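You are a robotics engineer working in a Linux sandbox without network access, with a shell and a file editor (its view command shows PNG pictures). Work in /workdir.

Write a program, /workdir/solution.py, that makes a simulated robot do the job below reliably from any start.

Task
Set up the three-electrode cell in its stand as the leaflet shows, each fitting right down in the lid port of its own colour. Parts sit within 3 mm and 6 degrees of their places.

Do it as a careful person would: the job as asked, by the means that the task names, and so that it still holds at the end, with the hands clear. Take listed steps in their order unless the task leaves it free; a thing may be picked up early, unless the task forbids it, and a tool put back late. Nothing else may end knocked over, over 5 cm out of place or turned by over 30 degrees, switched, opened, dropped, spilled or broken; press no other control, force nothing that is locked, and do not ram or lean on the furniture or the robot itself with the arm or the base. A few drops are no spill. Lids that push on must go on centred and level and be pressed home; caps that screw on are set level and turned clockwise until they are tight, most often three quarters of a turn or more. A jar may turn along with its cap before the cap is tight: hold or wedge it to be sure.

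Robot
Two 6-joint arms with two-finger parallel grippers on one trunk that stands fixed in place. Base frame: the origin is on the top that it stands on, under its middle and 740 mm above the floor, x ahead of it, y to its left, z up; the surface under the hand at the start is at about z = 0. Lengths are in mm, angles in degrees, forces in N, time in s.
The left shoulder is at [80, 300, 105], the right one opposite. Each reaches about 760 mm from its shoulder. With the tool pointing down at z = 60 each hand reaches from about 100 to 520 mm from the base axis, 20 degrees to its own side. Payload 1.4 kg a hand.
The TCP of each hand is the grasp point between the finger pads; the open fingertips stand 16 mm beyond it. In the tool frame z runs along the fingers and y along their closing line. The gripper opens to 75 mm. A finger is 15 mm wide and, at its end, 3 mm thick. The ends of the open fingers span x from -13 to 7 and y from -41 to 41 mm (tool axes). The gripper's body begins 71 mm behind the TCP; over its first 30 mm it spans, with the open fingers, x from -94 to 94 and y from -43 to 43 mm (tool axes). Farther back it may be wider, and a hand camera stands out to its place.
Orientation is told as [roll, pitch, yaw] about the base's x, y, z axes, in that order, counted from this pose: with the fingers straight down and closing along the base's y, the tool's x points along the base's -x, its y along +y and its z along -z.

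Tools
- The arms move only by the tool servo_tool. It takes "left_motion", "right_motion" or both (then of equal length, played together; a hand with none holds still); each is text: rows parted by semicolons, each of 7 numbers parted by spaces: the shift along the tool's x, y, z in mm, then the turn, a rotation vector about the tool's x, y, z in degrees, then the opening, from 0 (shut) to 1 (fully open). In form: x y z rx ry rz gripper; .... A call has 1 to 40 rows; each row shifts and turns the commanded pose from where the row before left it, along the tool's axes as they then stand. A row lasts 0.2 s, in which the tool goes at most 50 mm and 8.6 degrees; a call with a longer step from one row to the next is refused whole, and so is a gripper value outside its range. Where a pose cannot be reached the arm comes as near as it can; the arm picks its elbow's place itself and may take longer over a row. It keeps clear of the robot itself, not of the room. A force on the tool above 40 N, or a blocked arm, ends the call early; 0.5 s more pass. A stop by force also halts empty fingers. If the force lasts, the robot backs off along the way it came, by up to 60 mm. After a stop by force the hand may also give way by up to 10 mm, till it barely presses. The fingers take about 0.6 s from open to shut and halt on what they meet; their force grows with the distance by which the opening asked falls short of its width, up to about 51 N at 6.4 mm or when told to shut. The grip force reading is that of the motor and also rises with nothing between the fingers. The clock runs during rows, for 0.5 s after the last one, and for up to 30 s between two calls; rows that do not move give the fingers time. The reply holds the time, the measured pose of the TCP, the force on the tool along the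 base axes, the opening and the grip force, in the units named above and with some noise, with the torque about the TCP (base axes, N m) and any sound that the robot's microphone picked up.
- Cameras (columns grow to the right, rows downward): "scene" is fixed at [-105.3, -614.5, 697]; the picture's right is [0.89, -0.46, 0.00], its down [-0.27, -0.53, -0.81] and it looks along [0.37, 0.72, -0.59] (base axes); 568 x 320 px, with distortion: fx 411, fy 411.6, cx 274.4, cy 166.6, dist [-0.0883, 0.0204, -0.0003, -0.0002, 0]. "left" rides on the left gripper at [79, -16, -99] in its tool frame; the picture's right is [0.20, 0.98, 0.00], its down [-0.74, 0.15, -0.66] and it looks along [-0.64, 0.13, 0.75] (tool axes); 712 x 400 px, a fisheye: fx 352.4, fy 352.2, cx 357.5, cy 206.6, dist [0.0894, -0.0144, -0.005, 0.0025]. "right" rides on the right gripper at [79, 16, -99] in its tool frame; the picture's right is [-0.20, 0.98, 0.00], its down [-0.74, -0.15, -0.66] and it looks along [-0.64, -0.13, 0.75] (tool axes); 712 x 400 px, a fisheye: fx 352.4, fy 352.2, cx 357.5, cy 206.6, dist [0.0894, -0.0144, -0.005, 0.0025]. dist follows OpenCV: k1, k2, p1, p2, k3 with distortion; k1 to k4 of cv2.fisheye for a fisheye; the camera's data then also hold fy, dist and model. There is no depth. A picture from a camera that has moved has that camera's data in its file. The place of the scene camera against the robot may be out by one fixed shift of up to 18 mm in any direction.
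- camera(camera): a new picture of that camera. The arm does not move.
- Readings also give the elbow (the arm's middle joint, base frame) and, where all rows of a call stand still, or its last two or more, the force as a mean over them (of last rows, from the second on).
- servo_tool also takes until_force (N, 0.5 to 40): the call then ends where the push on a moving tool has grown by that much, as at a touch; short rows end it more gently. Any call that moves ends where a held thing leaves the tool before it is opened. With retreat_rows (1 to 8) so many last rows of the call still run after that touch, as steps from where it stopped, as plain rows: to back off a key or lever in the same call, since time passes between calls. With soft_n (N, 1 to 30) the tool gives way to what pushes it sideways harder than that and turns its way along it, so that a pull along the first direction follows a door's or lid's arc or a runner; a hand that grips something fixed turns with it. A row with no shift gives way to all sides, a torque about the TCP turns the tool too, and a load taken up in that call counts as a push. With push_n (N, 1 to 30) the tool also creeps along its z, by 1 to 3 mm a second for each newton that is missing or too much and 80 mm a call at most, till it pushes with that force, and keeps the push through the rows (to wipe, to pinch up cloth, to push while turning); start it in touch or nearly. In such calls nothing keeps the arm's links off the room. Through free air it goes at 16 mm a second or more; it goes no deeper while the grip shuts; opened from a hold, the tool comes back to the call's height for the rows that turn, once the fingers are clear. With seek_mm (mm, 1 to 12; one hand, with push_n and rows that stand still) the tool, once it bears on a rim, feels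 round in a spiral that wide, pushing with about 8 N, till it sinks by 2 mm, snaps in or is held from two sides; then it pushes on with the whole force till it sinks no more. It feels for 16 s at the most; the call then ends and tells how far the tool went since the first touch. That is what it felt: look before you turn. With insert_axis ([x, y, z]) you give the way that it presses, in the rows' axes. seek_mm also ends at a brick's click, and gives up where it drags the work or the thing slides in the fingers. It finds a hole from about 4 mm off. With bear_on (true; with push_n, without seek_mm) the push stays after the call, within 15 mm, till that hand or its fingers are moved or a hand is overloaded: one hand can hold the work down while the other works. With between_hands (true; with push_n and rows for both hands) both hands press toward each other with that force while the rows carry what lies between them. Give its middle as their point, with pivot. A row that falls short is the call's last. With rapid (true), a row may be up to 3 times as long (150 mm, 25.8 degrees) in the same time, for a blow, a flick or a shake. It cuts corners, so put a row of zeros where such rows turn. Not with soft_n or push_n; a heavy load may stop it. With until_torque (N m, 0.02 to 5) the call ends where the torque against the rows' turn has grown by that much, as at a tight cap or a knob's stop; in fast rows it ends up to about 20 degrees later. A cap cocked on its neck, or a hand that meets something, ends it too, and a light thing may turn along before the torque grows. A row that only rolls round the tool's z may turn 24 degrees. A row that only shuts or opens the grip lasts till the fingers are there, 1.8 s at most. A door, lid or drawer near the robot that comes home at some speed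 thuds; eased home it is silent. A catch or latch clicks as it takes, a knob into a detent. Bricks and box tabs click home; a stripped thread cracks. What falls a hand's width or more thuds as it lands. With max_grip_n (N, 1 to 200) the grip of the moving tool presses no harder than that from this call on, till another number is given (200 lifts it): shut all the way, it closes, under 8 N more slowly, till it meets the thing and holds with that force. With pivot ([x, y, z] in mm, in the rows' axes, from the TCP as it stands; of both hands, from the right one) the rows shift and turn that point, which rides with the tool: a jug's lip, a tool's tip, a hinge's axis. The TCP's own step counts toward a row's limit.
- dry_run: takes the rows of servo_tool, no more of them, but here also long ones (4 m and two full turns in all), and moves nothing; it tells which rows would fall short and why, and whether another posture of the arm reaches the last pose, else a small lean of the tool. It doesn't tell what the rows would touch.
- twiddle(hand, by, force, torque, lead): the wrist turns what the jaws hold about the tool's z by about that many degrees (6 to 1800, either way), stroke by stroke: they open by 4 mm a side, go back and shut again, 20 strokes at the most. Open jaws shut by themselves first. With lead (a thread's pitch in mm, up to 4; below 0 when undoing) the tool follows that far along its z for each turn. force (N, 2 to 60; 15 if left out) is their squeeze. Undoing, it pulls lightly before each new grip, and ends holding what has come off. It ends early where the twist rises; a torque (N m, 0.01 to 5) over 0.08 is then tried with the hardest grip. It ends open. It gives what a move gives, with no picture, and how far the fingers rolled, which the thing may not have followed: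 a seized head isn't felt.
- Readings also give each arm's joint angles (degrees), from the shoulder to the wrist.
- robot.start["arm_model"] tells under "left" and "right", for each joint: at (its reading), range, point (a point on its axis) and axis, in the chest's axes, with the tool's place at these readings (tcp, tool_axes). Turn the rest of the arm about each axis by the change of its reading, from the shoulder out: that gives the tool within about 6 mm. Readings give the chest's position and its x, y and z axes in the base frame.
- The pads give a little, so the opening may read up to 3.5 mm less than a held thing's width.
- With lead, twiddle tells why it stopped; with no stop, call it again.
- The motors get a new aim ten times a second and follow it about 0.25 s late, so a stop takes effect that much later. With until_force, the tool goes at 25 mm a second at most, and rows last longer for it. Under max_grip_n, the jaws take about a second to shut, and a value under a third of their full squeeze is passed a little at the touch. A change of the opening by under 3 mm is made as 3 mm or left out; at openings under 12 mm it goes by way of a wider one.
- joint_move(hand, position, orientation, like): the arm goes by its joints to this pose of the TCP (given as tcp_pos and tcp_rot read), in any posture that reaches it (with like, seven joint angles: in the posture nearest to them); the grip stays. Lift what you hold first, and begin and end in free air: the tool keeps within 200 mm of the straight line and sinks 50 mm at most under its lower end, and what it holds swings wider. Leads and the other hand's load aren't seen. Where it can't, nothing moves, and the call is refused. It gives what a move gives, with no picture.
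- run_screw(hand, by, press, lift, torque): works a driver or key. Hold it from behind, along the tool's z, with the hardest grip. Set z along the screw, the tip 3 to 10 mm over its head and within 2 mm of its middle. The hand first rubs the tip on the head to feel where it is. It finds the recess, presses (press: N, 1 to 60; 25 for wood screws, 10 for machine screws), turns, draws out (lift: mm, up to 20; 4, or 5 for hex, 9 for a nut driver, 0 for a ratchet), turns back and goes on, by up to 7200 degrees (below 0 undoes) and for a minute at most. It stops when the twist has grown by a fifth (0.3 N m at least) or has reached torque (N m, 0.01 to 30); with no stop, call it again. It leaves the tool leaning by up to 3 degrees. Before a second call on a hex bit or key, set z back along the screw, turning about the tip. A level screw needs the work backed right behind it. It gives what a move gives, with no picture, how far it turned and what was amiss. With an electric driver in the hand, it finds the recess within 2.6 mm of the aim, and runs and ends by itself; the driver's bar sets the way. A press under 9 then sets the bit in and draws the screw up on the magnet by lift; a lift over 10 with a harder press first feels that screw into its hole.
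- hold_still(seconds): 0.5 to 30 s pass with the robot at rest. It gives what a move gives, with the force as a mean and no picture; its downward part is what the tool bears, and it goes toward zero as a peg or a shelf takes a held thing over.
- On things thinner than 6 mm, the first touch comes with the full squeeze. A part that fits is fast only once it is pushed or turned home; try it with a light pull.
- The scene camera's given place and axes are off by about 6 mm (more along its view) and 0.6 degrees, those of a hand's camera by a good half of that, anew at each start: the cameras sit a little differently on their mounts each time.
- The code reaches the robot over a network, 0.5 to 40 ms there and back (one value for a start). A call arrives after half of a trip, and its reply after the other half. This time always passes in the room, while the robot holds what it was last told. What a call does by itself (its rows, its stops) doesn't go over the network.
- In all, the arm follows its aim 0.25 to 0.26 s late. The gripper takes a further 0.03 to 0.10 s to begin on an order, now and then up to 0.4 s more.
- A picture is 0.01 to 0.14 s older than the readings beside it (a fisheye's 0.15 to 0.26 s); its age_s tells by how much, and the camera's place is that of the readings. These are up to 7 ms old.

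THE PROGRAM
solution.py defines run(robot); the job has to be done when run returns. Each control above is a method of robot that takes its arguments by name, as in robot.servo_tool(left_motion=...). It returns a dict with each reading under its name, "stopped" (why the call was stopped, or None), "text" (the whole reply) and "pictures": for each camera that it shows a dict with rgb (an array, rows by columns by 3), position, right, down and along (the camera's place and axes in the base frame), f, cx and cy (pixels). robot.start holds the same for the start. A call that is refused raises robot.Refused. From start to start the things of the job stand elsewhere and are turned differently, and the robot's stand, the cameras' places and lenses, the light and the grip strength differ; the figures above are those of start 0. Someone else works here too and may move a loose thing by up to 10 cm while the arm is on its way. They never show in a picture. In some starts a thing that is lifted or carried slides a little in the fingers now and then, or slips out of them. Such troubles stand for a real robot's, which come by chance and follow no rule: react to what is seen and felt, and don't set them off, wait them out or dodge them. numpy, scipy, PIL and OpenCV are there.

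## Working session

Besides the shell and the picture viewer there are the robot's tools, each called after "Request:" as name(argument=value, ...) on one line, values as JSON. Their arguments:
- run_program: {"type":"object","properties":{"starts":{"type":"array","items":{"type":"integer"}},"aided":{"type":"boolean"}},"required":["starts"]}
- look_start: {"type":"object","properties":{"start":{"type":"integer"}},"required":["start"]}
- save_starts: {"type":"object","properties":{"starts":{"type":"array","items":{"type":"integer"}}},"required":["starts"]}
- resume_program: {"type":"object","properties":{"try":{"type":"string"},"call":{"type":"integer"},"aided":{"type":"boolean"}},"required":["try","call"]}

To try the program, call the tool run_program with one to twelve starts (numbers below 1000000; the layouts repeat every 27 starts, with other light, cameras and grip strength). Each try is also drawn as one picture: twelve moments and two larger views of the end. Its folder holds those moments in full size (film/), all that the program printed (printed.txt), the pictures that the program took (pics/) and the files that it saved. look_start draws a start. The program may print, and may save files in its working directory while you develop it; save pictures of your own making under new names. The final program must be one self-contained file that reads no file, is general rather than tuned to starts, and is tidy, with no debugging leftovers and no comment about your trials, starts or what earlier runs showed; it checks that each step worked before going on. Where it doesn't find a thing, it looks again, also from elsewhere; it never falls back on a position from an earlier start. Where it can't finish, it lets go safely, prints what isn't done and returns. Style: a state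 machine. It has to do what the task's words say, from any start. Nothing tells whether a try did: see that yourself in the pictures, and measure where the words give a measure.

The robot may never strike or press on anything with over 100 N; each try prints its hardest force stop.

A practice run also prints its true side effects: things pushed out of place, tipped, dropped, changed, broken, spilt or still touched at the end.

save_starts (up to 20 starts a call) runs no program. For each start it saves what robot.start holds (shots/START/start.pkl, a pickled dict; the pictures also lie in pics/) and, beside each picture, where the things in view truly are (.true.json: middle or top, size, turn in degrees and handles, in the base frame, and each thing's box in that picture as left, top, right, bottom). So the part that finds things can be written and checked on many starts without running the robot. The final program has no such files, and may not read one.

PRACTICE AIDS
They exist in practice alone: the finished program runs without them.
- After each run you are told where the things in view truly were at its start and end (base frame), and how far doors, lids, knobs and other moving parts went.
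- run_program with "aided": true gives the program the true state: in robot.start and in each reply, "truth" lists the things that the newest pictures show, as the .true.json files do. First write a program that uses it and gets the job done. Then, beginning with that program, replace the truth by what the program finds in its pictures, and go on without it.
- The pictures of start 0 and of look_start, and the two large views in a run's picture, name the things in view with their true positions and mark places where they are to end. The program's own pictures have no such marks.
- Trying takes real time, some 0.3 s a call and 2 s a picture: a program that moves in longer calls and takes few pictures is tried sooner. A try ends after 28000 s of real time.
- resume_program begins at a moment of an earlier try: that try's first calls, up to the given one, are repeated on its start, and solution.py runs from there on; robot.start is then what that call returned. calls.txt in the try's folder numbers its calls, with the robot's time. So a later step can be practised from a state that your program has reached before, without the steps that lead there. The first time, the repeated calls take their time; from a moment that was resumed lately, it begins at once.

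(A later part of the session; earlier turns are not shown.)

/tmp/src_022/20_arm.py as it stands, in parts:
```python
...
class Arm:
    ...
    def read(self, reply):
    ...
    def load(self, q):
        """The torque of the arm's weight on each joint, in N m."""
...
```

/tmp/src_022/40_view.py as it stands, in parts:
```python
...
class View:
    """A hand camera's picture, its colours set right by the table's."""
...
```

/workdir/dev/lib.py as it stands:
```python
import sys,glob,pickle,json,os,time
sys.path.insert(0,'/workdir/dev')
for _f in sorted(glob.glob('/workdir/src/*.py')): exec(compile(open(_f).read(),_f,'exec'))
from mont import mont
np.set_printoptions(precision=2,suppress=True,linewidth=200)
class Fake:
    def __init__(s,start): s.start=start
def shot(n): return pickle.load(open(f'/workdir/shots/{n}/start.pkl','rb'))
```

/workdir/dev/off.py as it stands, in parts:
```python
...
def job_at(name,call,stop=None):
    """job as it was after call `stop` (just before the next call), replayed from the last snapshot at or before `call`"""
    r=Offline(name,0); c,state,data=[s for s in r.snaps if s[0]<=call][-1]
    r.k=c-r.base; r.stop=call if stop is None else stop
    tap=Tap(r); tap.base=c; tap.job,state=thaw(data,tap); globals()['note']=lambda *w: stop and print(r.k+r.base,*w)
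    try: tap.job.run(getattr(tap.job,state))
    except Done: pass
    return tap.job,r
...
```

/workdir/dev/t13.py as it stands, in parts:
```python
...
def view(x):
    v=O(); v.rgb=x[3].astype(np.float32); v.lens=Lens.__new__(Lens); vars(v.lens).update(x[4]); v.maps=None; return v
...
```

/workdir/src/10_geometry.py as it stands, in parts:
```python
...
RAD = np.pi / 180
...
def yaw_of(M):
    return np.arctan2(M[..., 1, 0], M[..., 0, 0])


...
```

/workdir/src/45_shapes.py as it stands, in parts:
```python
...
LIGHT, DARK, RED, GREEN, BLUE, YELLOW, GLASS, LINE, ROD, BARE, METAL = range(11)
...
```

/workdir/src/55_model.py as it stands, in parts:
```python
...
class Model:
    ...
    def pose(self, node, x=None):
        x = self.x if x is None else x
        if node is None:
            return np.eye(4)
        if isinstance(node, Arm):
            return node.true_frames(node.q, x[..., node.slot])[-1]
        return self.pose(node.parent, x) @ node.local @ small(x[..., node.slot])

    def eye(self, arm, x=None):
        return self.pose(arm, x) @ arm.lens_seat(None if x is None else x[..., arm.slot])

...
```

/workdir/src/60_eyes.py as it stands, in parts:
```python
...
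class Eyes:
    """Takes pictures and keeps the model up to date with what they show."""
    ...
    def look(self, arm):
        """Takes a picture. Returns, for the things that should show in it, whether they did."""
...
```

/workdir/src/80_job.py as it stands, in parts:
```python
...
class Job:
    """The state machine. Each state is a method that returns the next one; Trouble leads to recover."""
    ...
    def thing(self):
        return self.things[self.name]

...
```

```bash
cd /workdir; cat src/70_plan.py dev/build.py dev/off.py dev/ed.py dev/t23.py; ls dev runs
```

```text
# ---------------------------------------------------------------- choosing grips and viewpoints

class Part:
    """How a part is handled: what it goes into, where, and how deep; its grips, best first, each as a height on its
    axis and that point's x and z in the tool frame, and those for when it lies on its side; its width there, the jaws'
    openings for taking it and for letting go, their force, and the tilt of the hand that suits it."""

    def __init__(self, parent, seat, depth, grips, side_grips, width, openings, force, tilt):
        self.parent, self.seat, self.depth, self.grips, self.side_grips = parent, shift(seat), depth, grips, side_grips
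        self.width, self.openings, self.force, self.tilt = width, openings, force, tilt


def fitting_part(name):
    top = HEAD_TOP[name]
    grips, opening = ([(10, 1, 11)], 22) if name == "black" else ([(top - 9, -1, 10), (top - 7, 4, 13)], 19)
    side_grips = [(top - 4, x, 12.5) for x in (-3, 0.5, 4)]
    return Part("lid", (*PORTS[name], LID_TOP), SHAFT[name], grips, side_grips, 12, (26, opening), 40, 20)


PARTS = dict(cell=Part("stand", (0, 0, 15.2), 19.8, [(46, -1, 0)], [(46, -1, 0)], 57, (OPEN, OPEN), 25, 22),
             lid=Part("cell", (0, 0, 59.9), 9.4, [(14.5, -1, 10)], [], 59, (OPEN, OPEN), 35, 20),
             **{name: fitting_part(name) for name in PORTS})


def stand_off(name):
    """How far the open hand must rise from its grip to be well clear of the part."""
    return SHAPES[name].blocks[-1][-1] - PARTS[name].grips[0][0] + 38


def tip_of(name):
    """The middle of the end of a part that goes in first, in the part's frame."""
    return np.array([0, 0, -SHAFT.get(name, 0)], float)


def balls_of(name):
    if name in PORTS:
        top = HEAD_TOP[name]
        return np.array([(0, 0, z, 3) for z in np.arange(3 - SHAFT[name], top + 6, 6)] + [(0, 0, z, 6) for z in (6, top - 6)], float)
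    _, _, _, r, top = SHAPES[name].blocks[0]
    points = np.vstack([circle(r - 6, z, 10) for z in np.linspace(6, top - 6, 3 if top > 30 else 2)])
    return np.c_[points, np.full(len(points), 6)]


class Planner:
    """Works out free postures and ways from the model."""

    def __init__(self, robot, model, eyes):
        self.robot, self.model, self.eyes, self.things = robot, model, eyes, model.things
        self.areas, self.tried = [], []

    def open_up(self, a, b):
        """Lets the hands go low between two places."""
        (x, y), way = (a[:2] + b[:2]) / 2, b[:2] - a[:2]
        self.areas = [(x, y, np.arctan2(way[1], way[0]), norm(way) / 2, 0, 190, 999)]

    def body(self, arm, width=None, load=None):
        """The balls that ride with an arm's tool, with those of the thing it holds or of a load (name, pose)."""
        balls = [arm.hand_balls(arm.width if width is None else width)]
        held = [(n, inv(arm.hand()) @ self.model.pose(self.things[n])) for n in self.model.children(arm)]
        for name, M in held if load is None else load:
            b = balls_of(name)
            balls.append(np.c_[apply(M, b[:, :3]), b[:, 3]])
        return np.vstack(balls)

    def room(self, arm, body=None, others=None, but=None, floor=None):
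        """The room around an arm, with the other arm in the given postures, without the thing but, and with the
        things of the floor apart."""
        blocks = self.model.blocks([t for t in self.things.values() if t is not but and t not in (floor or [])])
        if self.things["leaflet"].local is None:
            blocks.append((740, 0, 0, 300, 900, 0, 300))
        balls = [np.c_[arm.other.balls(arm.other.true_frames(q), self.body(arm.other))]
                 for q in ([arm.other.q] if others is None else others)]
        return Room(arm, blocks, np.vstack([np.zeros((0, 4))] + balls), self.body(arm) if body is None else body,
                    self.areas, floor and self.model.blocks(filter(None, floor)))

    def rate(self, arm, name, hands, in_hand, under, opening):
        """How good each of the hand's poses is for taking a part out of its place or putting it there, and how far
        above it the part is clear."""
        part, thing = PARTS[name], self.things[name]
        rises = max(part.depth + RUN_UP + 8, stand_off(name)) + np.arange(0, 100, 20)
        poses = shift(np.outer(np.r_[0, rises[0] / 2, rises], UP)) @ hands[:, None]
        merit, rise = np.full(len(hands), -np.inf), np.zeros(len(hands))
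        ok = arm.spare(arm.ik(poses[:, :3])).min(1) > -3
        q = arm.solve(poses[ok])
        spare = np.minimum.accumulate(arm.spare(q), 1)[:, 2:]
        ok[ok], q, spare = spare[:, 0] > 2, q[spare[:, 0] > 2], spare[spare[:, 0] > 2]
        if ok.any():
            empty = self.room(arm, self.body(arm, opening, []), [], thing, [under])
            laden = self.room(arm, self.body(arm, part.width, [(name, in_hand)]), [], thing)
            clear = np.where(spare > 2, laden.clearance(q[:, 2:].reshape(-1, 6)).reshape(len(q), -1), -99)
            top = np.arange(len(q)), np.argmax(np.minimum(clear, 22), 1)
            gap = np.minimum(empty.clearance(q[:, 0]), np.minimum.accumulate(clear, 1)[top] + 3)
            ease = 0.3 * np.minimum(spare[top], 12) - np.abs(q[:, 0, 4:]) @ [0.04, 0.02] / RAD
            ease -= 0.02 * np.maximum(norm(hands[ok, :3, 3] - arm.base) - 420, 0)
            if under is thing.parent:
                points = apply(hands[ok] @ in_hand, circle(part.width / 2, part.grips[0][0] - 4, 4)).reshape(-1, 3)
                eyes = np.repeat((hands[ok] @ arm.mount)[:, :3, 3] + stand_off(name) * UP, 4, 0)
                ease -= 12 * (1 - self.eyes.unhidden(eyes, points, thing).reshape(-1, 4).mean(1))
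            merit[ok] = np.where(gap > 1.5, 1.5 * np.minimum(gap, 10) + 0.6 * np.minimum(clear[top], 22) + ease, -np.inf)
            rise[ok] = rises[top[1]]
        return merit, rise

    def grip(self, name, W, under, local):
        """For taking a part from the pose W to a seat on the thing under: the best arm, the part's pose in its hand, the
        height of the grip, and how far to lift it; or None."""
        part, thing, best = PARTS[name], self.things[name], (-np.inf,)
        seat, yaws = self.model.pose(under) @ local, turn(2, np.arange(0, 360, 7.5) * RAD)
        self.open_up(W[:3, 3], seat[:3, 3])
        options = [(0.15 * abs(tilt - part.tilt) + 4 * k, tilt, *grip)
                   for tilt in range(-4, 61, 8) for k, grip in enumerate(part.grips)]
        if lying(W):
            options = [(0.1 * tilt + 2 * (side < 0), side * tilt, *grip)
                       for tilt in range(36, 109, 6) for side in (1, -1) for grip in part.side_grips]
        for cost, tilt, height, x, z in sorted(options):
            for arm in self.model.arms:
                if best[0] > 58 - cost:
                    break
                holds = shift([x, 0, z]) @ inv(yaws @ hand_pose([0, 0, height], 0, tilt * RAD))
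                put, _ = self.rate(arm, name, seat @ inv(holds), holds[0], under, part.openings[1])
                if put.max() + 32 - cost > best[0]:
                    take, rise = self.rate(arm, name, W @ inv(holds), holds[0], thing.parent, part.openings[0])
                    merit = take + (put if name == "lid" and under else put.max()) - cost
                    merit -= sum(4 * (norm(unsmall(inv(hold) @ holds)[:, 3:]) < 20 * RAD) for hold in self.tried)
                    k = np.argmax(merit)
                    best = max(best, (merit[k], arm, holds[k], height, rise[k]), key=lambda option: option[0])
        return best[1:] or None

    def free_spot(self, name, seat):
        """A bare place on the table near a part's seat that is handy both for the seat's arm and for the part's."""
        thing = self.things[name]
        here = self.model.pose(thing)[:3, 3]
        spots = seat[:3, 3] * [1, 1, 0] + RNG.uniform([-260, -260, 0], [260, 260, 0], (300, 3))
        merit = np.minimum(block_gaps(self.model.blocks(set(self.things.values()) - {thing}), spots), 110)
        merit -= 0.1 * norm(spots - seat[:3, 3]) + np.maximum(190 - norm(spots), 0) + np.maximum(spots[:, 0] - 400, 0)
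        for place in seat[:3, 3], here:
            arm = min(self.model.arms, key=lambda a: norm(a.base - place))
            merit -= np.maximum(np.abs(norm(spots - arm.base) - 300) - 80, 0)
        return upright(*spots[np.argmax(merit)], yaw_of(seat))

    def setting(self, arm, name, seat, under):
        """The best way to turn a held part over its seat, or None, and from how far above to come."""
        angles = np.arange(-180, 180, 4) if name != "lid" or under is None else np.zeros(1)
        yaws = turn(2, angles * RAD)
        hold = inv(arm.hand()) @ self.model.pose(self.things[name])
        merit, rise = self.rate(arm, name, seat @ yaws @ inv(hold), hold, under, PARTS[name].openings[1])
        merit -= 0.08 * np.abs(angles) * (name == "lid")
        return yaws[np.argmax(merit)] if np.isfinite(merit.max()) else None, rise[np.argmax(merit)]

    def viewpoints(self, arm, room, targets, distance, elevation):
        """Random free postures in which the camera is aimed near one of the targets, with the camera's poses."""
        n = 6000
        target = targets[RNG.integers(0, len(targets), n)]
        away = target - arm.base
        eye = (shift(target) @ turn(2, np.arctan2(away[:, 1], away[:, 0]) + RNG.normal(0, 55 * RAD, n))
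               @ turn(1, (90 + RNG.uniform(*elevation, n)) * RAD) @ shift(np.outer(-RNG.uniform(*distance, n), UP))
               @ turn(2, (90 + RNG.uniform(-130, 130, n)) * RAD)
               @ turn(0, RNG.uniform(-22, 22, n) * RAD) @ turn(1, RNG.uniform(-38, 38, n) * RAD))
        hands = eye @ inv(arm.lens_seat())
        q = arm.solve(hands[arm.spare(arm.ik(hands)) > 0][:900])
        q = q[arm.spare(q) > 4]
        q = q[room.clearance(q) > 28]
        return q, arm.hand(q) @ arm.lens_seat()

    def lens(self, arm):
        return Lens(self.robot.start["pictures"][arm.side], arm)

    def overviews(self, arm, weights):
        """Postures for looking over the table, best first, with how much of the weighted places each one shows."""
        spots = self.eyes.spots
        targets = spots[RNG.choice(len(spots), 200, p=weights / weights.sum())]
        q, eyes = self.viewpoints(arm, self.room(arm), targets, (260, 480), (35, 85))
        worth = self.lens(arm).shows(eyes, spots, 35, 520) @ weights / (1 + effort(q - arm.q) / 6)
        return [(worth[k], q[k]) for k in np.argsort(-worth)[:5]]

    def closeups(self, arm, postures, points, spread, but):
        """Postures, best first, that show the points against a plain ground and past the other arm, which will be in
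        the given postures, and do most to pin down a place that has the covariance spread."""
        q, eyes = self.viewpoints(arm, self.room(arm, others=postures), points.mean(0)[None], (130, 400), (15, 50))
        shown = self.lens(arm).shows(eyes, points, 20, 480).all(1)
        q, eyes = q[shown], eyes[shown, :3, 3]
        sight = points[0] - eyes
        across = np.eye(3) - unit(sight)[:, :, None] * unit(sight)[:, None]
        after = np.linalg.inv(np.linalg.inv(spread) + across / (0.0013 * norm(sight)[:, None, None]) ** 2)
        cost = np.sqrt(after[:, 0, 0] + after[:, 1, 1]) + 0.0015 * norm(sight) + 0.08 * effort(q - arm.q)
        eyes, points = np.repeat(eyes, len(points), 0), np.tile(points, (len(q), 1))
        hidden = arm.other.hides(postures[1], points, eyes) | ~self.eyes.unhidden(eyes, points, but)
        behind = points[:, None] + unit(points - eyes)[:, None] * np.arange(40, 600, 20)[:, None]
        clutter = self.model.blocks([thing for thing in self.things.values() if thing.root().name != "stand"])
        busy = ((block_gaps(clutter, behind) < 8) & (behind[..., 2] > 0)).any(1) | (behind[:, -1, 2] > 0)
        return q[np.argsort(cost + (3 * hidden + 1.5 * busy).reshape(len(q), -1).mean(1))[:5]] if len(q) else q
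import sys,glob,re
def key(n):
    import pickle
    f=glob.glob('/workdir/shots/%d/start.pkl'%n)
    s=pickle.load(open(f[0],'rb')) if f else pickle.load(open(sorted(glob.glob('/workdir/runs/*_start%d/log.pkl'%n))[-1],'rb'))[0]
    return [float(v) for v in list(s['left_tcp_pos'])+list(s['right_tcp_pos'])]
def source(dev):
    s=''.join(open(f).read() for f in sorted(glob.glob('/workdir/src/*.py')))
    if dev: return s+open('/workdir/dev/x_log.py').read()
    s=''.join(l for l in s.splitlines(True) if '#DEV' not in l)
    return re.sub(r'\n{4,}','\n\n\n',s)
if __name__=='__main__':
    a=sys.argv[1:]
    s=source(a[:1]!=['final'])
    if len(a)>1: s=s.replace('RESUME = None','RESUME = %r'%((a[0],int(a[1]),*a[2:]),))
    import os
    if os.environ.get('DROPS'): s=s.replace('DROPS = None','DROPS = %r'%[(key(n),d) for n,d in eval(os.environ['DROPS']).items()])
    open('/workdir/solution.py','w').write(s)
from replay import *
exec(open('/workdir/dev/x_log.py').read())
class Done(BaseException): pass
class Offline:
    class Refused(Exception): pass
    def __init__(s, name, call, stop=10**9):
        s.start,(base,s.log),s.snaps=pickle.load(open((glob.glob('/workdir/runs/%s/log.pkl'%name) or glob.glob('/workdir/runs/%s*/log.pkl'%name))[0],'rb')); s.k=call-base; s.base=base; s.stop=stop
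    def __getattr__(s,name):
        def call(**kw):
            if s.k+s.base>=s.stop or s.k>=len(s.log): raise Done
            n,k,r=s.log[s.k]; s.k+=1
            if n!=name: print('mismatch',s.k+s.base,n,name); raise Done
            return r
        return call
def job_at(name,call,stop=None):
    """job as it was after call `stop` (just before the next call), replayed from the last snapshot at or before `call`"""
    r=Offline(name,0); c,state,data=[s for s in r.snaps if s[0]<=call][-1]
    r.k=c-r.base; r.stop=call if stop is None else stop
    tap=Tap(r); tap.base=c; tap.job,state=thaw(data,tap); globals()['note']=lambda *w: stop and print(r.k+r.base,*w)
    try: tap.job.run(getattr(tap.job,state))
    except Done: pass
    return tap.job,r
def show(name,calls,names=None,s=3,size=(500,400),out='/tmp/m.png',cols=3):
    """fits of the pictures taken at these calls"""
    ims=[];labs=[]
    for c in calls:
        j,r=job_at(name,c-1); r.stop=c; side=r.log[r.k][1]['camera']; arm=[a for a in j.arms if a.side==side][0]
        fits=[]; old=Eyes.fit
        def fit(self,view,thing,M,spread):
            f=old(self,view,thing,M,spread); fits.append((view,thing,f)); return f
        Eyes.fit=fit; seen=j.eyes.look(arm); Eyes.fit=old
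        v=View(r.log[r.k-1][2]['pictures'][side],arm); im=draw(v,np.eye(4),np.zeros((0,10)),s=s)
        print(c,side[0],' | '.join('%s %.2f n%d sh%.2f su%.0f'%(t.name[:3],f.support,f.count,f.share,f.surprise) for _,t,f in fits if f.count>5))
        for n,f in {t.name:f for _,t,f in fits}.items():
            if hasattr(f,'good'): draw(v,f.M,f.E,f.good,s,im)
        t=j.things[names or j.name]; M=inv(j.model.eye(arm))@j.model.pose(t)
        ims.append(crop(v,im,M,[0,0,0 if t.name in PORTS else 15],*size,s)); labs.append(str(c)+side[0])
    mont(ims,out,cols,1,labs); return j
def sub(f,a,b):
    import glob
    f=glob.glob('/workdir/src/%s*'%f)[0] if f[0].isdigit() else '/workdir/'+f
    s=open(f).read(); assert s.count(a)==1,(f,a,s.count(a)); open(f,'w').write(s.replace(a,b))
def between(f,a,b,new):
    import glob
    f=glob.glob('/workdir/src/%s*'%f)[0] if f[0].isdigit() else '/workdir/'+f
    s=open(f).read(); assert s.count(a)==1,(f,a,s.count(a)); i=s.index(a); j=s.index(b,i+1) if b else len(s); open(f,'w').write(s[:i]+new+s[j:])
from off import *
import sys
run=sys.argv[1]; stop=int(sys.argv[2])
old=Eyes.fit
def fit(self,view,thing,M,spread):
    f=old(self,view,thing,M,spread)
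    if thing.name=='stand' and f.count>5:
        W=self.model.eye(view.arm)@f.M
        d=f.E[:,9]==DARK if hasattr(f,'good') else None
        sys.stdout.write('@%d %s %.2f n%d sh%.2f su%.0f %s yaw %.0f plate %s\n'%(self.robot.base+len(self.robot.log),view.arm.side[0],f.support,f.count,f.share,f.surprise,W[:3,3].round(),yaw_of(W)/RAD,'%d/%d'%(f.good[d].sum(),d.sum()) if d is not None else ''))
    return f
Eyes.fit=fit
j,r=job_at(run,0,stop)
dev:
an1.py
ana.py
base0.py
build.py
cal.py
cal2.py
cam.py
e1.py
ed.py
edge.py
fing.py
fing2.py
geo.py
geo2.py
kin.py
lib.py
m2.py
m3.py
model.py
mont.py
off.py
plantest.py
plantest2.py
plantest3.py
plot.py
raw.py
refine.py
replay.py
replay2.py
slid.py
summ.py
t1.py
t10.py
t11.py
t12.py
t13.py
t14.py
t15.py
t16.py
t17.py
t18.py
t19.py
t2.py
t20.py
t21.py
t22.py
t23.py
t3.py
t4.py
t5.py
t6.py
t7.py
t8.py
t9.py
tab.py
tr.py
tr2.py
tr3.py
tr4.py
tr5.py
tr6.py
tr7.py
v1.py
v2.py
v3.py
v4.py
v4x.py
v5.py
v6.py
x_collect.py
x_fric.py
x_lag.py
x_log.py

runs:
002_start1
004_start0
005_start0
006_start0
007_start0
008_start15
008_start18
008_start2
009_start13
009_start18
009_start2
009_start20
010_start18
010_start20
011_start20
012_start20
013_start0
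014_start0
015_start0
016_start16
016_start18
016_start2
016_start20
017_start103
017_start105
017_start108
017_start112
017_start117
017_start125
018_start1001
018_start1006
018_start1010
018_start1012
018_start1019
018_start1023
019_start1012
020_start1006
020_start2000
020_start2001
020_start2002
020_start2003
020_start2004
021_start1006
021_start2000
021_start2001
021_start2002
021_start2003
021_start2004
022_start1006
022_start2004
022_start2005
022_start2006
022_start2007
022_start2008
022_start2009
022_start2010
023_start2003
023_start2004
023_start2005
023_start2006
023_start2007
023_start2008
023_start2009
023_start2010
024_start2003
024_start2004
024_start2005
024_start2006
024_start2007
024_start2008
024_start2009
024_start2010
```

```bash
cd /workdir; cat dev/x_log.py dev/replay.py; ls runs/024_start2009; head -60 runs/024_start2009/printed.txt; cd dev; python3 t23.py 024_start2009 40
```

```text
import pickle, time, traceback, io, builtins
RESUME = None
DROPS = None
np.set_printoptions(suppress=True)
TRUE = {'cell stand':'stand','cell lid':'lid','glass cell':'cell','electrode holder':'rack','port stopper':'black','gas tube':'yellow','counter electrode':'red','reference electrode':'blue','working electrode':'green'}
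class Tap:
    def __init__(s, robot):
        s.robot, s.start, s.log, s.truth, s.base, s.spent, s.Refused = robot, robot.start, [], {}, 0, {}, robot.Refused
        s.drops, s.state = [], None
        if DROPS and type(robot).__name__ != 'Offline':
            s.drops = list(min(DROPS, key=lambda d: norm(np.subtract(d[0], robot.start['left_tcp_pos'] + robot.start['right_tcp_pos'])))[1])
    def inject(s, name, kw):
        if name != 'servo_tool' or not s.drops or (s.job.name, s.state) != s.drops[0][:2] or s.job.thing.parent is not s.job.arm: return
        key = s.job.arm.side + '_motion'
        if key not in kw: return
        rows = kw[key].split('; '); k = max(1, int(len(rows) * s.drops[0][2])); w = (s.job.part.width + 7) / 75
        s.robot.servo_tool(**{key: '; '.join(rows[:k])})
        s.robot.servo_tool(**{key: '; '.join(['0 0 0 0 0 0 %.3f' % w] * 5)})
        if len(s.drops[0]) < 4 and s.job.name in ('cell', 'lid'): s.robot.servo_tool(**{key: '; '.join(['%.1f %.1f %.1f 0 0 0 %.3f' % (*(10 * s.job.arm.hand()[2, :3]), w)] * 4)})
        r = dict(s.robot.servo_tool(**{key: '; '.join(['0 0 0 0 0 0 0'] * 3)})); r['stopped'] = 'test: let go'
        print('   LET GO', s.drops.pop(0), r[s.job.arm.side + '_tcp_pos']); return r
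    def __getattr__(s, name):
        def call(**kw):
            t = time.time(); r = s.inject(name, kw) or getattr(s.robot, name)(**kw); s.spent[name] = s.spent.get(name, 0) + time.time() - t; s.log.append((name, kw, r)); n = s.base + len(s.log)
            if r.get('stopped'): print('   STOP', n, r['stopped'])
            for w in ('left the', 'slip', 'thud', 'click', 'crack', 'sound', 'hear', 'out of reach'):
                if w in r.get('text', ''): print('   TEXT', n, [l for l in r['text'].split('\n') if w in l]); break
            for t in r.get('truth') or []:
                o = s.truth.get(t['name']); s.truth[t['name']] = t
                if o and t['name'] in TRUE and TRUE[t['name']] != s.job.name and norm(np.subtract(o['centre'], t['centre'])) > 1.8: print('   TRUTH moved', n, t['name'], o['centre'], t['centre'], t['tilt'])
                if TRUE.get(t['name'], 0) == s.job.name and s.job.thing.parent is s.job.arm:
                    a = s.job.arm; H = shift(r[a.side + '_tcp_pos']) if name != 'camera' else None
                    if H is not None:
                        H[:3, :3] = Rotation.from_euler('xyz', r[a.side + '_tcp_rot'], degrees=True).as_matrix() * [-1, 1, -1]; H = a.hand(a.ik(H))
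                    note('      truth', t['centre'], t['yaw'], t['tilt'], 'inhand', apply(inv(a.hand() if H is None else H), [t['centre']])[0].round(1))
            return r
        return call
def freeze(job, state):
    class P(pickle.Pickler):
        def persistent_id(s, o):
            if isinstance(o, Tap): return 'tap'
            if o is job.eyes.album and len(o) >= 10: return 'album'
            if isinstance(o, type) and globals().get(o.__name__) is o: return 'cls:' + o.__name__
            if isinstance(o, Shape): return 'shape:' + [k for k, v in SHAPES.items() if v is o][0]
    f = io.BytesIO(); P(f).dump((job, state, RNG.bit_generator.state)); return f.getvalue()
def thaw(data, tap):
    class U(pickle.Unpickler):
        def persistent_load(s, k): return tap if k == 'tap' else [None] * 10 if k == 'album' else globals()[k[4:]] if k[:4] == 'cls:' else SHAPES[k[6:]]
    job, state, RNG.bit_generator.state = U(io.BytesIO(data)).load()
    for arm in job.arms: arm.error = job.model.x[arm.slot]
    return job, state
def run(robot, resume=None):
    tap = Tap(robot); t0 = time.time(); log = []; snaps = []; resume = resume or RESUME
    def note(*w):
        log.append(' '.join(map(str, (tap.base + len(tap.log),) + w)))
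        if w[0] == '--': tap.state = w[1]; snaps.append((tap.base + len(tap.log), w[1], freeze(tap.job, w[1])))
    globals()['note'] = note; globals()['print'] = lambda *w: (note(*w), builtins.print(*w))[0]
    look = Eyes.look
    def spy(self, arm):
        seen = look(self, arm); note('   look', arm.side[0], ' '.join(n[:3] + '-+'[int(v)] for n, v in seen.items())); return seen
    Eyes.look = spy
    oldfit = Eyes.fit
    def spyfit(self, view, thing, M, spread):
        f = oldfit(self, view, thing, M, spread)
        if isinstance(thing.parent, Arm) and f.count > 5: note('      fit', thing.name, '%.2f n%d su%.0f' % (f.support, f.count, f.surprise), (unsmall(inv(M) @ f.M) / UNITS).round(1))
        return f
    Eyes.fit = spyfit
    try:
        if resume:
            tap.start, _, old = pickle.load(open('/workdir/runs/%s/log.pkl' % resume[0], 'rb'))
            tap.base, _, data = [s for s in old if s[0] == resume[1]][0]
            tap.job, state = thaw(data, tap); tap.job.run(getattr(tap.job, resume[2] if len(resume) > 2 else state))
        else:
            tap.job = Job(tap); tap.job.run(tap.job.survey)
    except Exception:
        print(traceback.format_exc()[-900:])
    Eyes.look, Eyes.fit = look, oldfit
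    print('todo', tap.job.todo, 'calls', len(tap.log), 'pics', sum(c[0] == 'camera' for c in tap.log), 'real %.0f cpu %.0f' % (time.time() - t0, time.process_time()), 'MB %d' % (__import__('resource').getrusage(0).ru_maxrss / 1e3), {k[:3]: round(v) for k, v in tap.spent.items()})
    if type(robot).__name__ != 'Offline':
        open('notes.txt', 'w').write('\n'.join(log) + '\n'); pickle.dump((tap.start, (tap.base, tap.log), snaps), open('log.pkl', 'wb'))
    else: robot.notes = log
    return tap.job
from lib import *
NAMES={'cell stand':'stand','cell lid':'lid','glass cell':'cell','electrode holder':'rack','port stopper':'black','gas tube':'yellow','counter electrode':'red','reference electrode':'blue','working electrode':'green'}
def tpose(t): return upright(t['centre'][0],t['centre'][1],0,t['yaw']*RAD)
sig=lambda *s:np.diag((np.array(s)*UNITS)**2)
def draw(v,M,E,good=None,s=2,im=None):
    if im is None: im=cv2.resize(v.rgb.clip(0,255).astype(np.uint8)[:,:,::-1],None,fx=s,fy=s,interpolation=cv2.INTER_CUBIC)
    for k,p in enumerate(v.lens.pixel(apply(M,E[:,:3]))): cv2.circle(im,tuple(((p*s+(s-1)/2)*16).astype(int)),14,(0,255,0) if good is not None and good[k] else (255,0,255),-1,cv2.LINE_AA,4)
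    return im
def crop(v,im,M,c,w,h,s):
    return cv2.getRectSubPix(im,(w,h),tuple((v.lens.pixel(apply(M,[c]))[0]*s).astype(float)))[::-1,::-1].copy()
def replay(run,stop=999,verbose=False,skip=lambda k,e:False):
    start,log,T1=pickle.load(open(f'/workdir/runs/{run}/log.pkl','rb'))
    A={s:Arm(Fake(start),s) for s in ('left','right')}; m=Model(list(A.values())); obs=[]
    T={NAMES[t['name']]:t for t in start['truth'] if t['name'] in NAMES}; T={**{NAMES[n]:t for n,t in T1.items() if n in NAMES},**T}
    for n in ('stand','lid','cell','rack'): m.put(m.things[n],None,tpose(T[n]),sig(.5,.5,.1,.03,.03,.5))
    for n in SLOTS: m.put(m.things[n],m.things['rack'],shift([SLOTS[n],0,78]),sig(.4,.4,.2,.5,.5,.1))
    for s,a in A.items():
        v=View(start['pictures'][s],a,True); pr=lambda x:inv(a.lens_seat(x[...,a.slot])); F=Fit(v,fingers_shape(a.width),*m.expect(pr)); m.update(pr,F.M,F.information,F.pull)
    for k,e in enumerate(log[:stop]):
        a=A[e['side']]; a.read(e['reply'])
        if skip(k,e): continue
        m.age(); v=View(e['pic'],a); line=''
        for n,t in m.things.items():
            if n in ('rack','leaflet'): continue
            pr=lambda x:inv(m.eye(a,x))@m.pose(t,x); M,S=m.expect(pr)
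            if not v.usable(v.lens.pixel(M[:3,3]+M[:3,2]*20)) and n!='rack': continue
            C=m.eye(a)
            def sight(X,C=C,t=t):
                h=np.zeros(len(X),bool)
                for o in m.things.values():
                    if o is not t and not o.lost: B=inv(m.pose(o))@C; h|=o.shape.hides(apply(B,X),B[:3,3],0 if t.parent is o else 0.5)
                return ~h
            F=Fit(v,t.shape,M,S+sig(.3,.3,.3,.1,.1,.1),sight)
            if F.count<20: continue
            line+=' %s %.2f/%d/%.0f'%(n,F.support,F.count,F.surprise)
            if F.support>NEED.get(n,2) and F.surprise<40: m.update(pr,F.M,F.information,F.pull)
            obs.append(dict(k=k,n=n,v=v,M=m.expect(pr)[0],S=m.expect(pr)[1],F=F,sight=sight,tag=e['tag']))
        v.slopes={}
        if verbose: print(k,e['side'][0],line)
    return m,A,obs
NEED=dict(stand=0.55,lid=0.45,rack=0.45)
if __name__=='__main__':
    m,A,obs=replay(sys.argv[1],int(sys.argv[2]),True,lambda k,e:e['reply'][e['side']+'_joint angles'][1]<-62)
    for a in A.values(): print(a.error/ERROR_UNITS)
calls.txt
film
film.png
log.pkl
notes.txt
pics
printed.txt
solution.py
   TEXT 15 ["right hand out of reach, approached as far as the arm can: row 10 (row 10: the arm would meet the robot's body; short by 6.0 mm and 1.0 degrees)"]
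Setback: the right arm stopped short (out of reach).
Setback: the place for the black has moved.
   TRUTH moved 113 cell lid [371.0, -222.0, 85.0] [371.0, -224.0, 85.0] 0
   LET GO ('yellow', 'carry', 0.5) [367.1, -411.2, 202.2]
   STOP 141 test: let go
Setback: the right arm stopped short (test: let go).
Setback: the yellow is not where it was.
   TRUTH moved 193 cell lid [369.0, -221.0, 85.0] [371.0, -222.0, 85.0] 0
   TRUTH moved 193 port stopper [386.0, -217.0, 94.0] [388.0, -218.0, 94.0] 0
Setback: the yellow did not go in.
Setback: the yellow cannot be set down there as it is held.
Setback: the yellow cannot be set down there as it is held.
Setback: the yellow cannot be set down there as it is held.
Setback: the yellow cannot be set down there as it is held.
Setback: the yellow cannot be set down there as it is held.
Setback: the yellow cannot be set down there as it is held.
Setback: the yellow cannot be set down there as it is held.
Setback: the yellow cannot be set down there as it is held.
Setback: the yellow cannot be set down there as it is held.
Setback: the yellow cannot be set down there as it is held.
Setback: the yellow cannot be set down there as it is held.
Setback: the yellow cannot be set down there as it is held.
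Setback: the yellow cannot be set down there as it is held.
Setback: the yellow cannot be set down there as it is held.
Setback: the yellow cannot be set down there as it is held.
Setback: the yellow cannot be set down there as it is held.
Setback: the yellow cannot be set down there as it is held.
Not done: yellow, red, blue, green.
todo ['yellow', 'red', 'blue', 'green'] calls 211 pics 61 real 888 cpu 93 MB 607 {'ser': 647, 'cam': 114}
-- survey None
@4 l 0.68 n216 sh1.00 su13 [ 346. -203.  -42.] yaw -157 plate 9/52
@4 l 0.68 n196 sh1.00 su0 [ 347. -204.  -43.] yaw -157 plate 9/52
@6 r 0.59 n232 sh1.00 su3 [ 375. -231.   -2.] yaw -153 plate 7/82
@10 r 0.68 n196 sh0.79 su7 [ 367. -215.    0.] yaw -156 plate 5/54
-- choose None
right tilt 20 rise 62
-- approach cell
@12 r 0.61 n226 sh0.97 su0 [ 372. -216.   -0.] yaw -156 plate 8/76
@14 r 0.73 n178 sh0.83 su0 [ 371. -217.   -1.] yaw -156 plate 5/50
-- grasp cell
   TEXT 15 ["right hand out of reach, approached as far as the arm can: row 10 (row 10: the arm would meet the robot's body; short by 6.0 mm and 1.0 degrees)"]
Setback: the right arm stopped short (out of reach).
-- recover cell
-- choose cell
right tilt 20 rise 62
-- approach cell
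@19 r 0.60 n225 sh0.97 su1 [ 372. -216.   -0.] yaw -156 plate 8/76
@21 r 0.74 n176 sh0.83 su0 [ 372. -218.   -0.] yaw -156 plate 4/46
-- grasp cell
grip miss [ 0.3 -1.6 -1.3]
grip miss [ 0.3 -0.9  1. ]
width 56.4 23.0
-- lift cell
26       truth [223.0, -215.0, 95.0] -133.0 1 inhand [ 4.2 -5.1 11. ]
-- carry cell
27       truth [369.0, -222.0, 107.0] -118.0 1 inhand [ 6.4 -4.4 10.5]
28       truth [369.0, -222.0, 107.0] -118.0 1 inhand [ 6.2 -4.6 10.7]
@28 r 0.69 n80 sh0.35 su1 [ 372. -216.   -0.] yaw -156 plate 3/28
29       truth [370.0, -222.0, 108.0] -118.0 1 inhand [ 6.1 -4.1 10.8]
30       truth [370.0, -222.0, 108.0] -118.0 1 inhand [ 6.1 -4.1 10.8]
@30 l 0.65 n205 sh0.93 su0 [ 374. -218.    1.] yaw -156 plate 5/58
-- align cell
31       truth [370.0, -222.0, 73.0] -118.0 1 inhand [ 5.8 -4.5 10.4]
32       truth [370.0, -222.0, 73.0] -118.0 1 inhand [ 5.9 -4.6 10.5]
@32 l 0.60 n152 sh0.68 su1 [ 373. -217.   -0.] yaw -156 plate 2/53
33       truth [370.0, -222.0, 73.0] -118.0 1 inhand [ 6.3 -4.3 10.5]
@33 r 0.66 n108 sh0.46 su2 [ 373. -217.   -0.] yaw -156 plate 2/34
offset [ 1.2  -0.34 24.53] [0.13 0.12 0.14] lean 0.7
34       truth [371.0, -224.0, 89.0] -117.0 1 inhand [ 6.8 -3.6 11.1]
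35       truth [371.0, -219.0, 70.0] -116.0 1 inhand [ 5.9 -3.5 10.9]
   stroke [-0.59 -2.18 21.51] lean 0.4
36       truth [373.0, -226.0, 91.0] -118.0 0 inhand [ 6.4 -4.4 11.6]
37       truth [371.0, -221.0, 72.0] -117.0 0 inhand [ 6.  -4.1 11.1]
   stroke [-0.14 -0.97 23.78] lean 0.3
38       truth [371.0, -221.0, 72.0] -117.0 0 inhand [ 6.  -4.1 11.1]
@38 l 0.61 n153 sh0.69 su7 [ 372. -217.   -0.] yaw -156 plate 3/53
offset [ 0.16 -1.64 23.14] [0.24 0.26 0.22] lean 0.3
39       truth [374.0, -227.0, 92.0] -118.0 0 inhand [ 5.2 -4.1 10.7]
40       truth [372.0, -222.0, 73.0] -117.0 0 inhand [ 5.4 -4.  10.6]
   stroke [-0.28 -0.11 24.04] lean 0.3
```

```bash
cd /workdir/dev; cat > t24.py <<'EOF'
from off import *
import sys,os,json
old=Eyes.fit
rows=[]
def fit(self,view,thing,M,spread):
    f=old(self,view,thing,M,spread)
    if thing.name=='stand' and f.count>30 and hasattr(f,'good') and f.support>0.5:
        W=self.model.eye(view.arm)@f.M
        d=f.E[:,9]==DARK
        rows.append('%.2f:%d/%d@%.0f%s'%(f.support,f.good[d].sum(),d.sum(),yaw_of(W)/RAD%180,'' if f.holds else 'x'))
    return f
Eyes.fit=fit
for run in sys.argv[2:]:
    start,(base,log),snaps=pickle.load(open('/workdir/runs/%s/log.pkl'%run,'rb'))
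    class R:
        Refused=Exception
    r=R(); r.start=start
    j=Job(r); n=0; rows.clear()
    for name,kw,rep in log:
        if name=='servo_tool':
            for a in j.arms: a.read(rep)
        elif name=='camera':
            r.camera=lambda camera:rep
            j.eyes.look([a for a in j.arms if a.side==kw['camera']][0]); n+=1
            if n>=int(sys.argv[1]): break
    n=int(run.split('start')[1])%27
    T=None
    for f in glob.glob('/workdir/shots/%d/pics/*scene*.true.json'%n):
        T=json.load(open(f)); T=T if isinstance(T,list) else T.get('things',T)
    ty=[t['yaw']%180 for t in T if t['name']=='cell stand'] if T else None
    st=j.things['stand']
    print(run,'true',ty,'est',None if st.lost else round(yaw_of(j.model.pose(st))/RAD%180),' '.join(rows),flush=True)
EOF
ls ../shots | head -40; ls ../shots/3 ../shots/3/*; time python3 t24.py 7 $(ls ../runs | grep -E '^(021|024|018)')
```

```text
0
1
10
11
12
13
15
16
17
18
19
2
20
21
22
23
24
25
26
27
28
29
3
30
31
32
33
34
35
36
37
38
4
41
5
6
7
8
9
../shots/3/start.pkl

../shots/3:
pics
start.pkl

../shots/3/pics:
000_left.json
000_left.png
000_left.true.json
000_right.json
000_right.png
000_right.true.json
000_scene.json
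000_scene.png
000_scene.true.json
018_start1001 true [130.0] est 130 0.96:70/73@131 0.96:70/73@131 0.90:38/47@130 0.90:61/75@130
018_start1006 true [152.0] est 152 0.85:45/73@147 0.85:45/73@147 0.99:37/37@151 0.98:72/75@152
018_start1010 true [97.0] est 24 0.68:10/52@22 0.68:10/52@21 0.58:7/82@26 0.67:4/58@24 0.62:8/76@24 0.73:5/47@24 0.64:2/49@24
018_start1012 true [85.0] est 85 0.98:77/82@82 0.98:77/82@82 0.84:37/53@84 0.95:66/74@84
018_start1019 true [136.0] est 136 0.96:42/43@135 0.96:42/43@135 0.87:58/72@140
018_start1023 true [179.0] est 179 0.86:64/70@178 0.86:64/70@178 0.99:32/32@178 0.98:39/39@178 0.90:16/21@178x 0.86:35/49@178
021_start1006 true [152.0] est 152 0.83:44/73@147 0.82:44/73@147 0.99:37/37@151 0.96:32/35@152 0.89:25/36@152
021_start2000 true [130.0] est 130 0.93:69/73@130 0.93:69/73@130 0.88:35/49@130 0.93:62/73@130 0.79:58/71@130
021_start2001 true [163.0] est 163 0.98:46/46@160 0.98:46/46@160 0.62:44/69@160 0.62:44/69@160 0.82:32/51@163 0.87:47/50@163 0.82:47/49@163
021_start2002 true [96.0] est 96 0.84:48/74@97 0.84:48/75@97 0.91:60/79@96 0.92:36/49@95 0.90:36/46@96
021_start2003 true [22.0] est 22 0.95:51/51@20 0.94:51/51@20 0.97:34/36@25 1.00:37/37@23 0.78:26/49@22
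021_start2004 true [170.0] est 170 0.88:58/70@170 0.88:58/70@170 0.96:42/47@167 0.98:48/48@169 0.99:26/27@169 0.91:42/50@170
024_start2003 true [22.0] est 22 0.93:51/51@20 0.93:51/51@20 0.97:34/36@25 1.00:34/34@23 0.79:26/50@22
024_start2004 true [170.0] est 170 0.89:59/70@170 0.89:59/70@170 0.96:40/45@167 0.99:48/48@169 0.96:26/30@169 0.62:11/31@169 0.93:58/71@170
024_start2005 true [152.0] est 152 0.83:46/73@147 0.83:46/73@147 0.99:37/37@152
024_start2006 true [144.0] est 144 0.88:53/75@145 0.88:53/75@145 0.99:50/50@145 1.00:25/25@144x 0.99:47/47@144
024_start2007 true [153.0] est 153 0.99:38/38@156 0.99:38/38@156 0.79:52/71@151 0.78:51/71@151 1.00:30/30@153x 0.84:44/53@153
024_start2008 true [19.0] est 19 0.93:66/69@21 0.93:66/69@21 0.97:43/45@18 0.99:39/39@19 0.96:27/29@19 0.96:61/63@19
024_start2009 true [97.0] est 24 0.68:9/52@23 0.68:9/52@23 0.59:7/82@27 0.68:5/54@24 0.61:8/76@24 0.73:5/50@24 0.60:7/76@24
024_start2010 true [19.0] est 19 0.94:65/69@17 0.94:65/69@17 0.95:34/38@20 1.00:35/35@19 0.98:27/28@19 0.93:27/35@19
real	2m30.975s
user	3m4.693s
sys	0m2.950s
```

```bash
cd /workdir/dev; cat > t25.py <<'EOF'
from off import *
j,r=job_at('024_start2009',0,3)
rep=r.log[3][2]; side=r.log[3][1]['camera']; arm=[a for a in j.arms if a.side==side][0]
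v=View(rep['pictures'][side],arm)
im=v.rgb.clip(0,255).astype(np.uint8)[:,:,::-1]
L=v.likeness
cv2.imwrite('/tmp/m.png',np.vstack([np.hstack([im,cv2.cvtColor(L[DARK],8)]),np.hstack([cv2.cvtColor(L[BARE],8),cv2.cvtColor(L[LIGHT],8)])]))
EOF
python3 t25.py
```

```text
-- survey None
```

View /tmp/m.png

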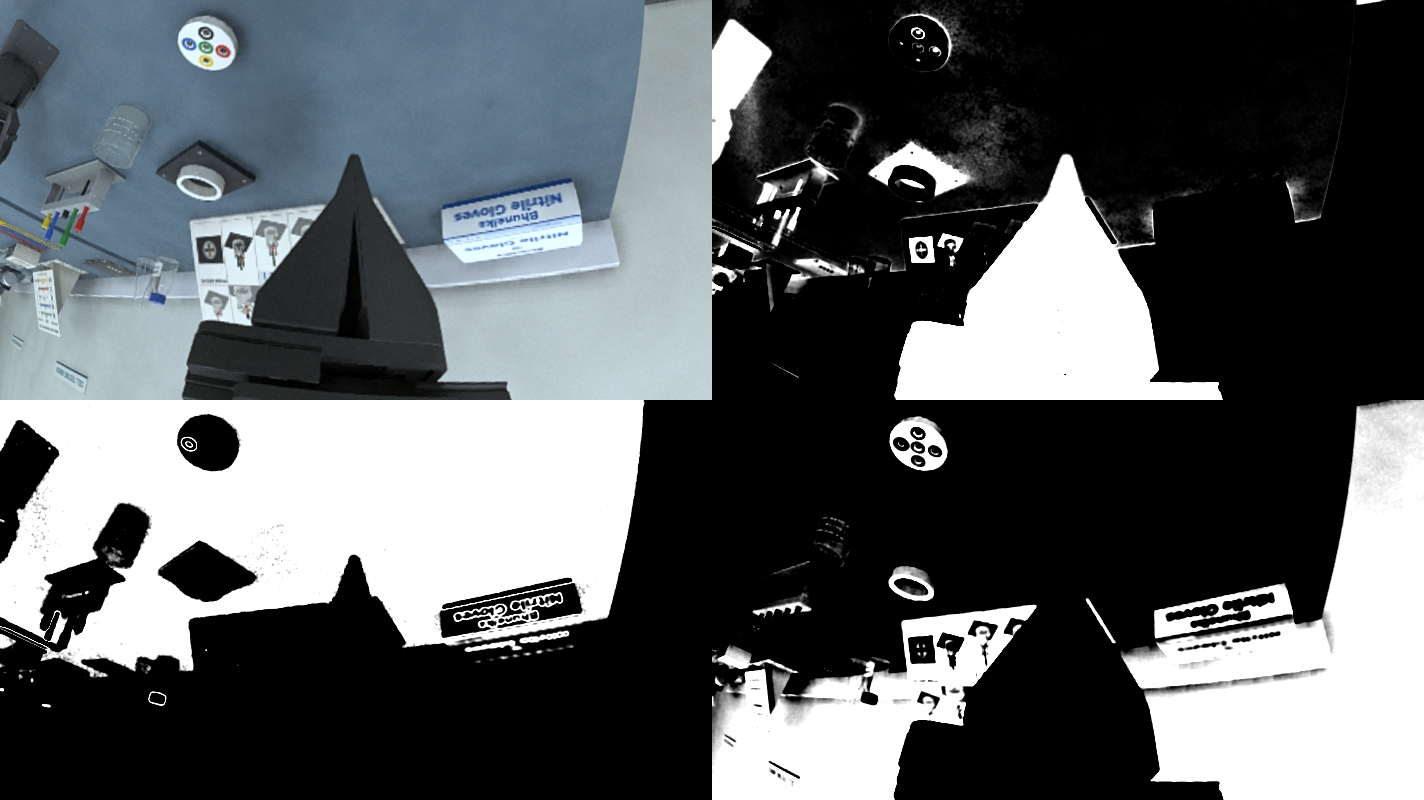

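```bash
cd /workdir/dev; (for r in 2004 2005; do python3 t23.py 024_start$r 2000 | grep '^@' | awk '{print $3,$4,$NF}' > /tmp/p$r.txt; done &  for r in 2007 2010; do python3 t23.py 024_start$r 2000 | grep '^@' | awk '{print $3,$4,$NF}' > /tmp/p$r.txt; done; wait); cat /tmp/p20*.txt | python3 -c "
import sys
R=[]
for l in sys.stdin:
    w=l.split()
    if '/' in w[-1]:
        a,b=map(int,w[-1].split('/')); R.append((round(a/max(b,1),2),b,float(w[0]),w[1]))
print(len(R)); print(sorted(R)[:30])"
```

```text
82
[(0.5, 60, 0.75, 'n156'), (0.5, 60, 0.75, 'n156'), (0.5, 60, 0.76, 'n156'), (0.52, 31, 0.68, 'n55'), (0.52, 60, 0.74, 'n156'), (0.52, 60, 0.75, 'n156'), (0.52, 60, 0.76, 'n156'), (0.52, 60, 0.76, 'n156'), (0.58, 52, 0.8, 'n145'), (0.58, 52, 0.8, 'n145'), (0.58, 52, 0.8, 'n145'), (0.58, 52, 0.81, 'n145'), (0.59, 27, 0.8, 'n57'), (0.59, 32, 0.77, 'n82'), (0.6, 52, 0.81, 'n145'), (0.6, 52, 0.85, 'n143'), (0.63, 73, 0.83, 'n217'), (0.63, 73, 0.84, 'n212'), (0.67, 36, 0.67, 'n108'), (0.67, 36, 0.72, 'n107'), (0.68, 38, 0.85, 'n121'), (0.69, 36, 0.65, 'n108'), (0.69, 36, 0.68, 'n108'), (0.69, 36, 0.69, 'n109'), (0.69, 36, 0.75, 'n108'), (0.71, 82, 0.85, 'n230'), (0.72, 71, 0.78, 'n216'), (0.73, 71, 0.79, 'n216'), (0.74, 65, 0.85, 'n157'), (0.75, 53, 0.88, 'n133')]Traceback (most recent call last):
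  File "/workdir/dev/t23.py", line 13, in <module>
    j,r=job_at(run,0,stop)
        ~~~~~~^^^^^^^^^^^^
  File "/workdir/dev/off.py", line 20, in job_at
    try: tap.job.run(getattr(tap.job,state))
         ~~~~~~~~~~~^^^^^^^^^^^^^^^^^^^^^^^^
  File "/workdir/src/80_job.py", line 34, in run
    state = state()
  File "/workdir/src/80_job.py", line 264, in choose
    self.search({"stand", self.thing.root().name})
    ~~~~~~~~~~~^^^^^^^^^^^^^^^^^^^^^^^^^^^^^^^^^^^
  File "/workdir/src/80_job.py", line 144, in search
    self.eyes.look(arm)
    ~~~~~~~~~~~~~~^^^^^
  File "/workdir/src/60_eyes.py", line 55, in look
    view = View(self.robot.camera(camera=arm.side)["pictures"][arm.side], arm)
                ~~~~~~~~~~~~~~~~~~~~~~~~~~~~~~~~~~~~~~~~~~~~~~^^^^^^^^^^
KeyError: 'left'
```

```bash
cd /workdir; grep -v -E 'truth|  fit' runs/024_start2009/notes.txt | sed -n '45,110p' | cut -c1-150; grep -h Setback runs/02[0-4]*/printed.txt runs/018*/printed.txt | sort | uniq -c | sort -rn
```

```text
46    look l sta+ cel+
46 seen [-2.52 -1.21  0.78] lean 0.3 lid 19.8 [  74.4 -260.7]
46 -- release cell
48 -- check cell
49    look r cel+
50    look l sta+ cel+
50 sits cell [ 0.47 -0.05  0.28] lean 0.1 lid 19.8 [  74.4 -260.7]
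50 -- choose cell
50 label -58.808900847311115
50 right tilt 20 rise 44
50 -- approach lid
53    look r lid+
55    look r lid+
55 -- grasp lid
56 grip miss [2.1 1.2 1.6]
58 grip miss [0.8 0.3 0.4]
59 width 58.0 33.2
59 -- lift lid
60 -- carry lid
62    look r lid+ gre+ blu+ red+ yel+ rac+ cel+
64    look l sta+ lid+ cel+
64 -- align lid
66    look l sta+ lid+ cel+
67    look r lid+ gre+ blu+ red+ yel+ rac+ cel+
67 offset [ 0.7  -0.95 14.35] [0.11 0.2  0.15] lean 0.3
69    stroke [-0.24  0.47 12.53] lean 0.4
70    look l sta+ lid+ cel+
70 offset [-0.34  0.32 12.7 ] [0.19 0.38 0.18] lean 0.4
70 -- enter lid
72 entered [0.57 0.05 1.88] [-1.8 -0.1 -1.9]
73    look l sta+ lid+ cel+
73 seen [0.91 0.07 1.51] lean 1.1
73 -- lower lid
74 down [ 1.14 -0.45 -0.44] [-1.9  0.3 -0.9]
75    look l sta+ lid+ cel+
75 seen [ 0.69 -0.92 -0.62] lean 0.5 lid -0.3 [-0.1 -0.5]
75 -- release lid
77 -- check lid
78    look r lid+ gre+ blu+ red+ yel+ rac+
79    look l sta+ lid+ cel+
79 sits lid [ 0.48 -0.45 -0.57] lean 0.2 lid -0.3 [-0.2  0.1]
79 -- choose lid
79 right tilt 20 rise 63
79 -- approach black
81    look r gre+ blu+ bla+ yel+ rac+
83    look r gre+ blu+ bla+ rac+
83 -- grasp black
84 grip miss [ 2.1 -1.7  0.6]
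86 grip miss [-0.1 -2.6 -0.1]
88 grip miss [ 0.6 -1.5 -0.5]
90 grip miss [ 0.8 -0.   0.7]
91 width 11.2 37.5
91 -- lift black
92 -- carry black
94    look r lid+ bla+
96    look l sta+ lid+ cel+ bla+
96 Setback: the place for the black has moved.
96 -- recover black
97 -- carry black
99    look r lid+ bla+
101    look l sta+ lid+ cel+ bla+
101 -- align black
103    look l sta+ lid+ cel+ bla+
104    look r lid+ bla+
104 offset [-0.59  1.07 25.05] [0.12 0.12 0.13] lean 0.2
106    stroke [-0.88  1.09 21.77] lean 0.1
     17 Setback: the yellow cannot be set down there as it is held.
     16 Setback: the right arm stopped short (test: let go).
     12 Setback: no hand can carry the lid to its place.
      9 Setback: the cell is not to be found.
      6 Setback: the cell did not go in.
      5 Setback: the yellow did not go in.
      5 Setback: the red did not go in.
      4 Setback: the lid did not go in.
      4 Setback: the cell is not where it was.
      3 Setback: the right arm stopped short (out of reach).
      3 Setback: the left arm stopped short (test: let go).
      3 Setback: the green did not go in.
      3 Setback: the blue did not go in.
      3 Setback: the black did not go in.
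      3 Setback: no hand can carry the green to its place.
      3 Setback: no hand can carry the cell to its place.
      3 Setback: no hand can carry the blue to its place.
      2 Setback: the cell has moved.
      1 Setback: the yellow is not where it was.
      1 Setback: the stand is not where it was.
      1 Setback: the right arm stopped short (stopped in row 12 (right hand): the force on the tool passed its limit at 41 N (the readings are from after the stop); the commanded pose is now the measured one).
      1 Setback: the red is not where it was.
      1 Setback: the place for the cell has moved.
      1 Setback: the place for the black has moved.
      1 Setback: the lid has moved.
      1 Setback: the left arm stopped short (out of reach).
      1 Setback: the green is not where it was.
      1 Setback: the blue is not where it was.
      1 Setback: the black is not where it was.
      1 Setback: something is in the way of the jaws.
```

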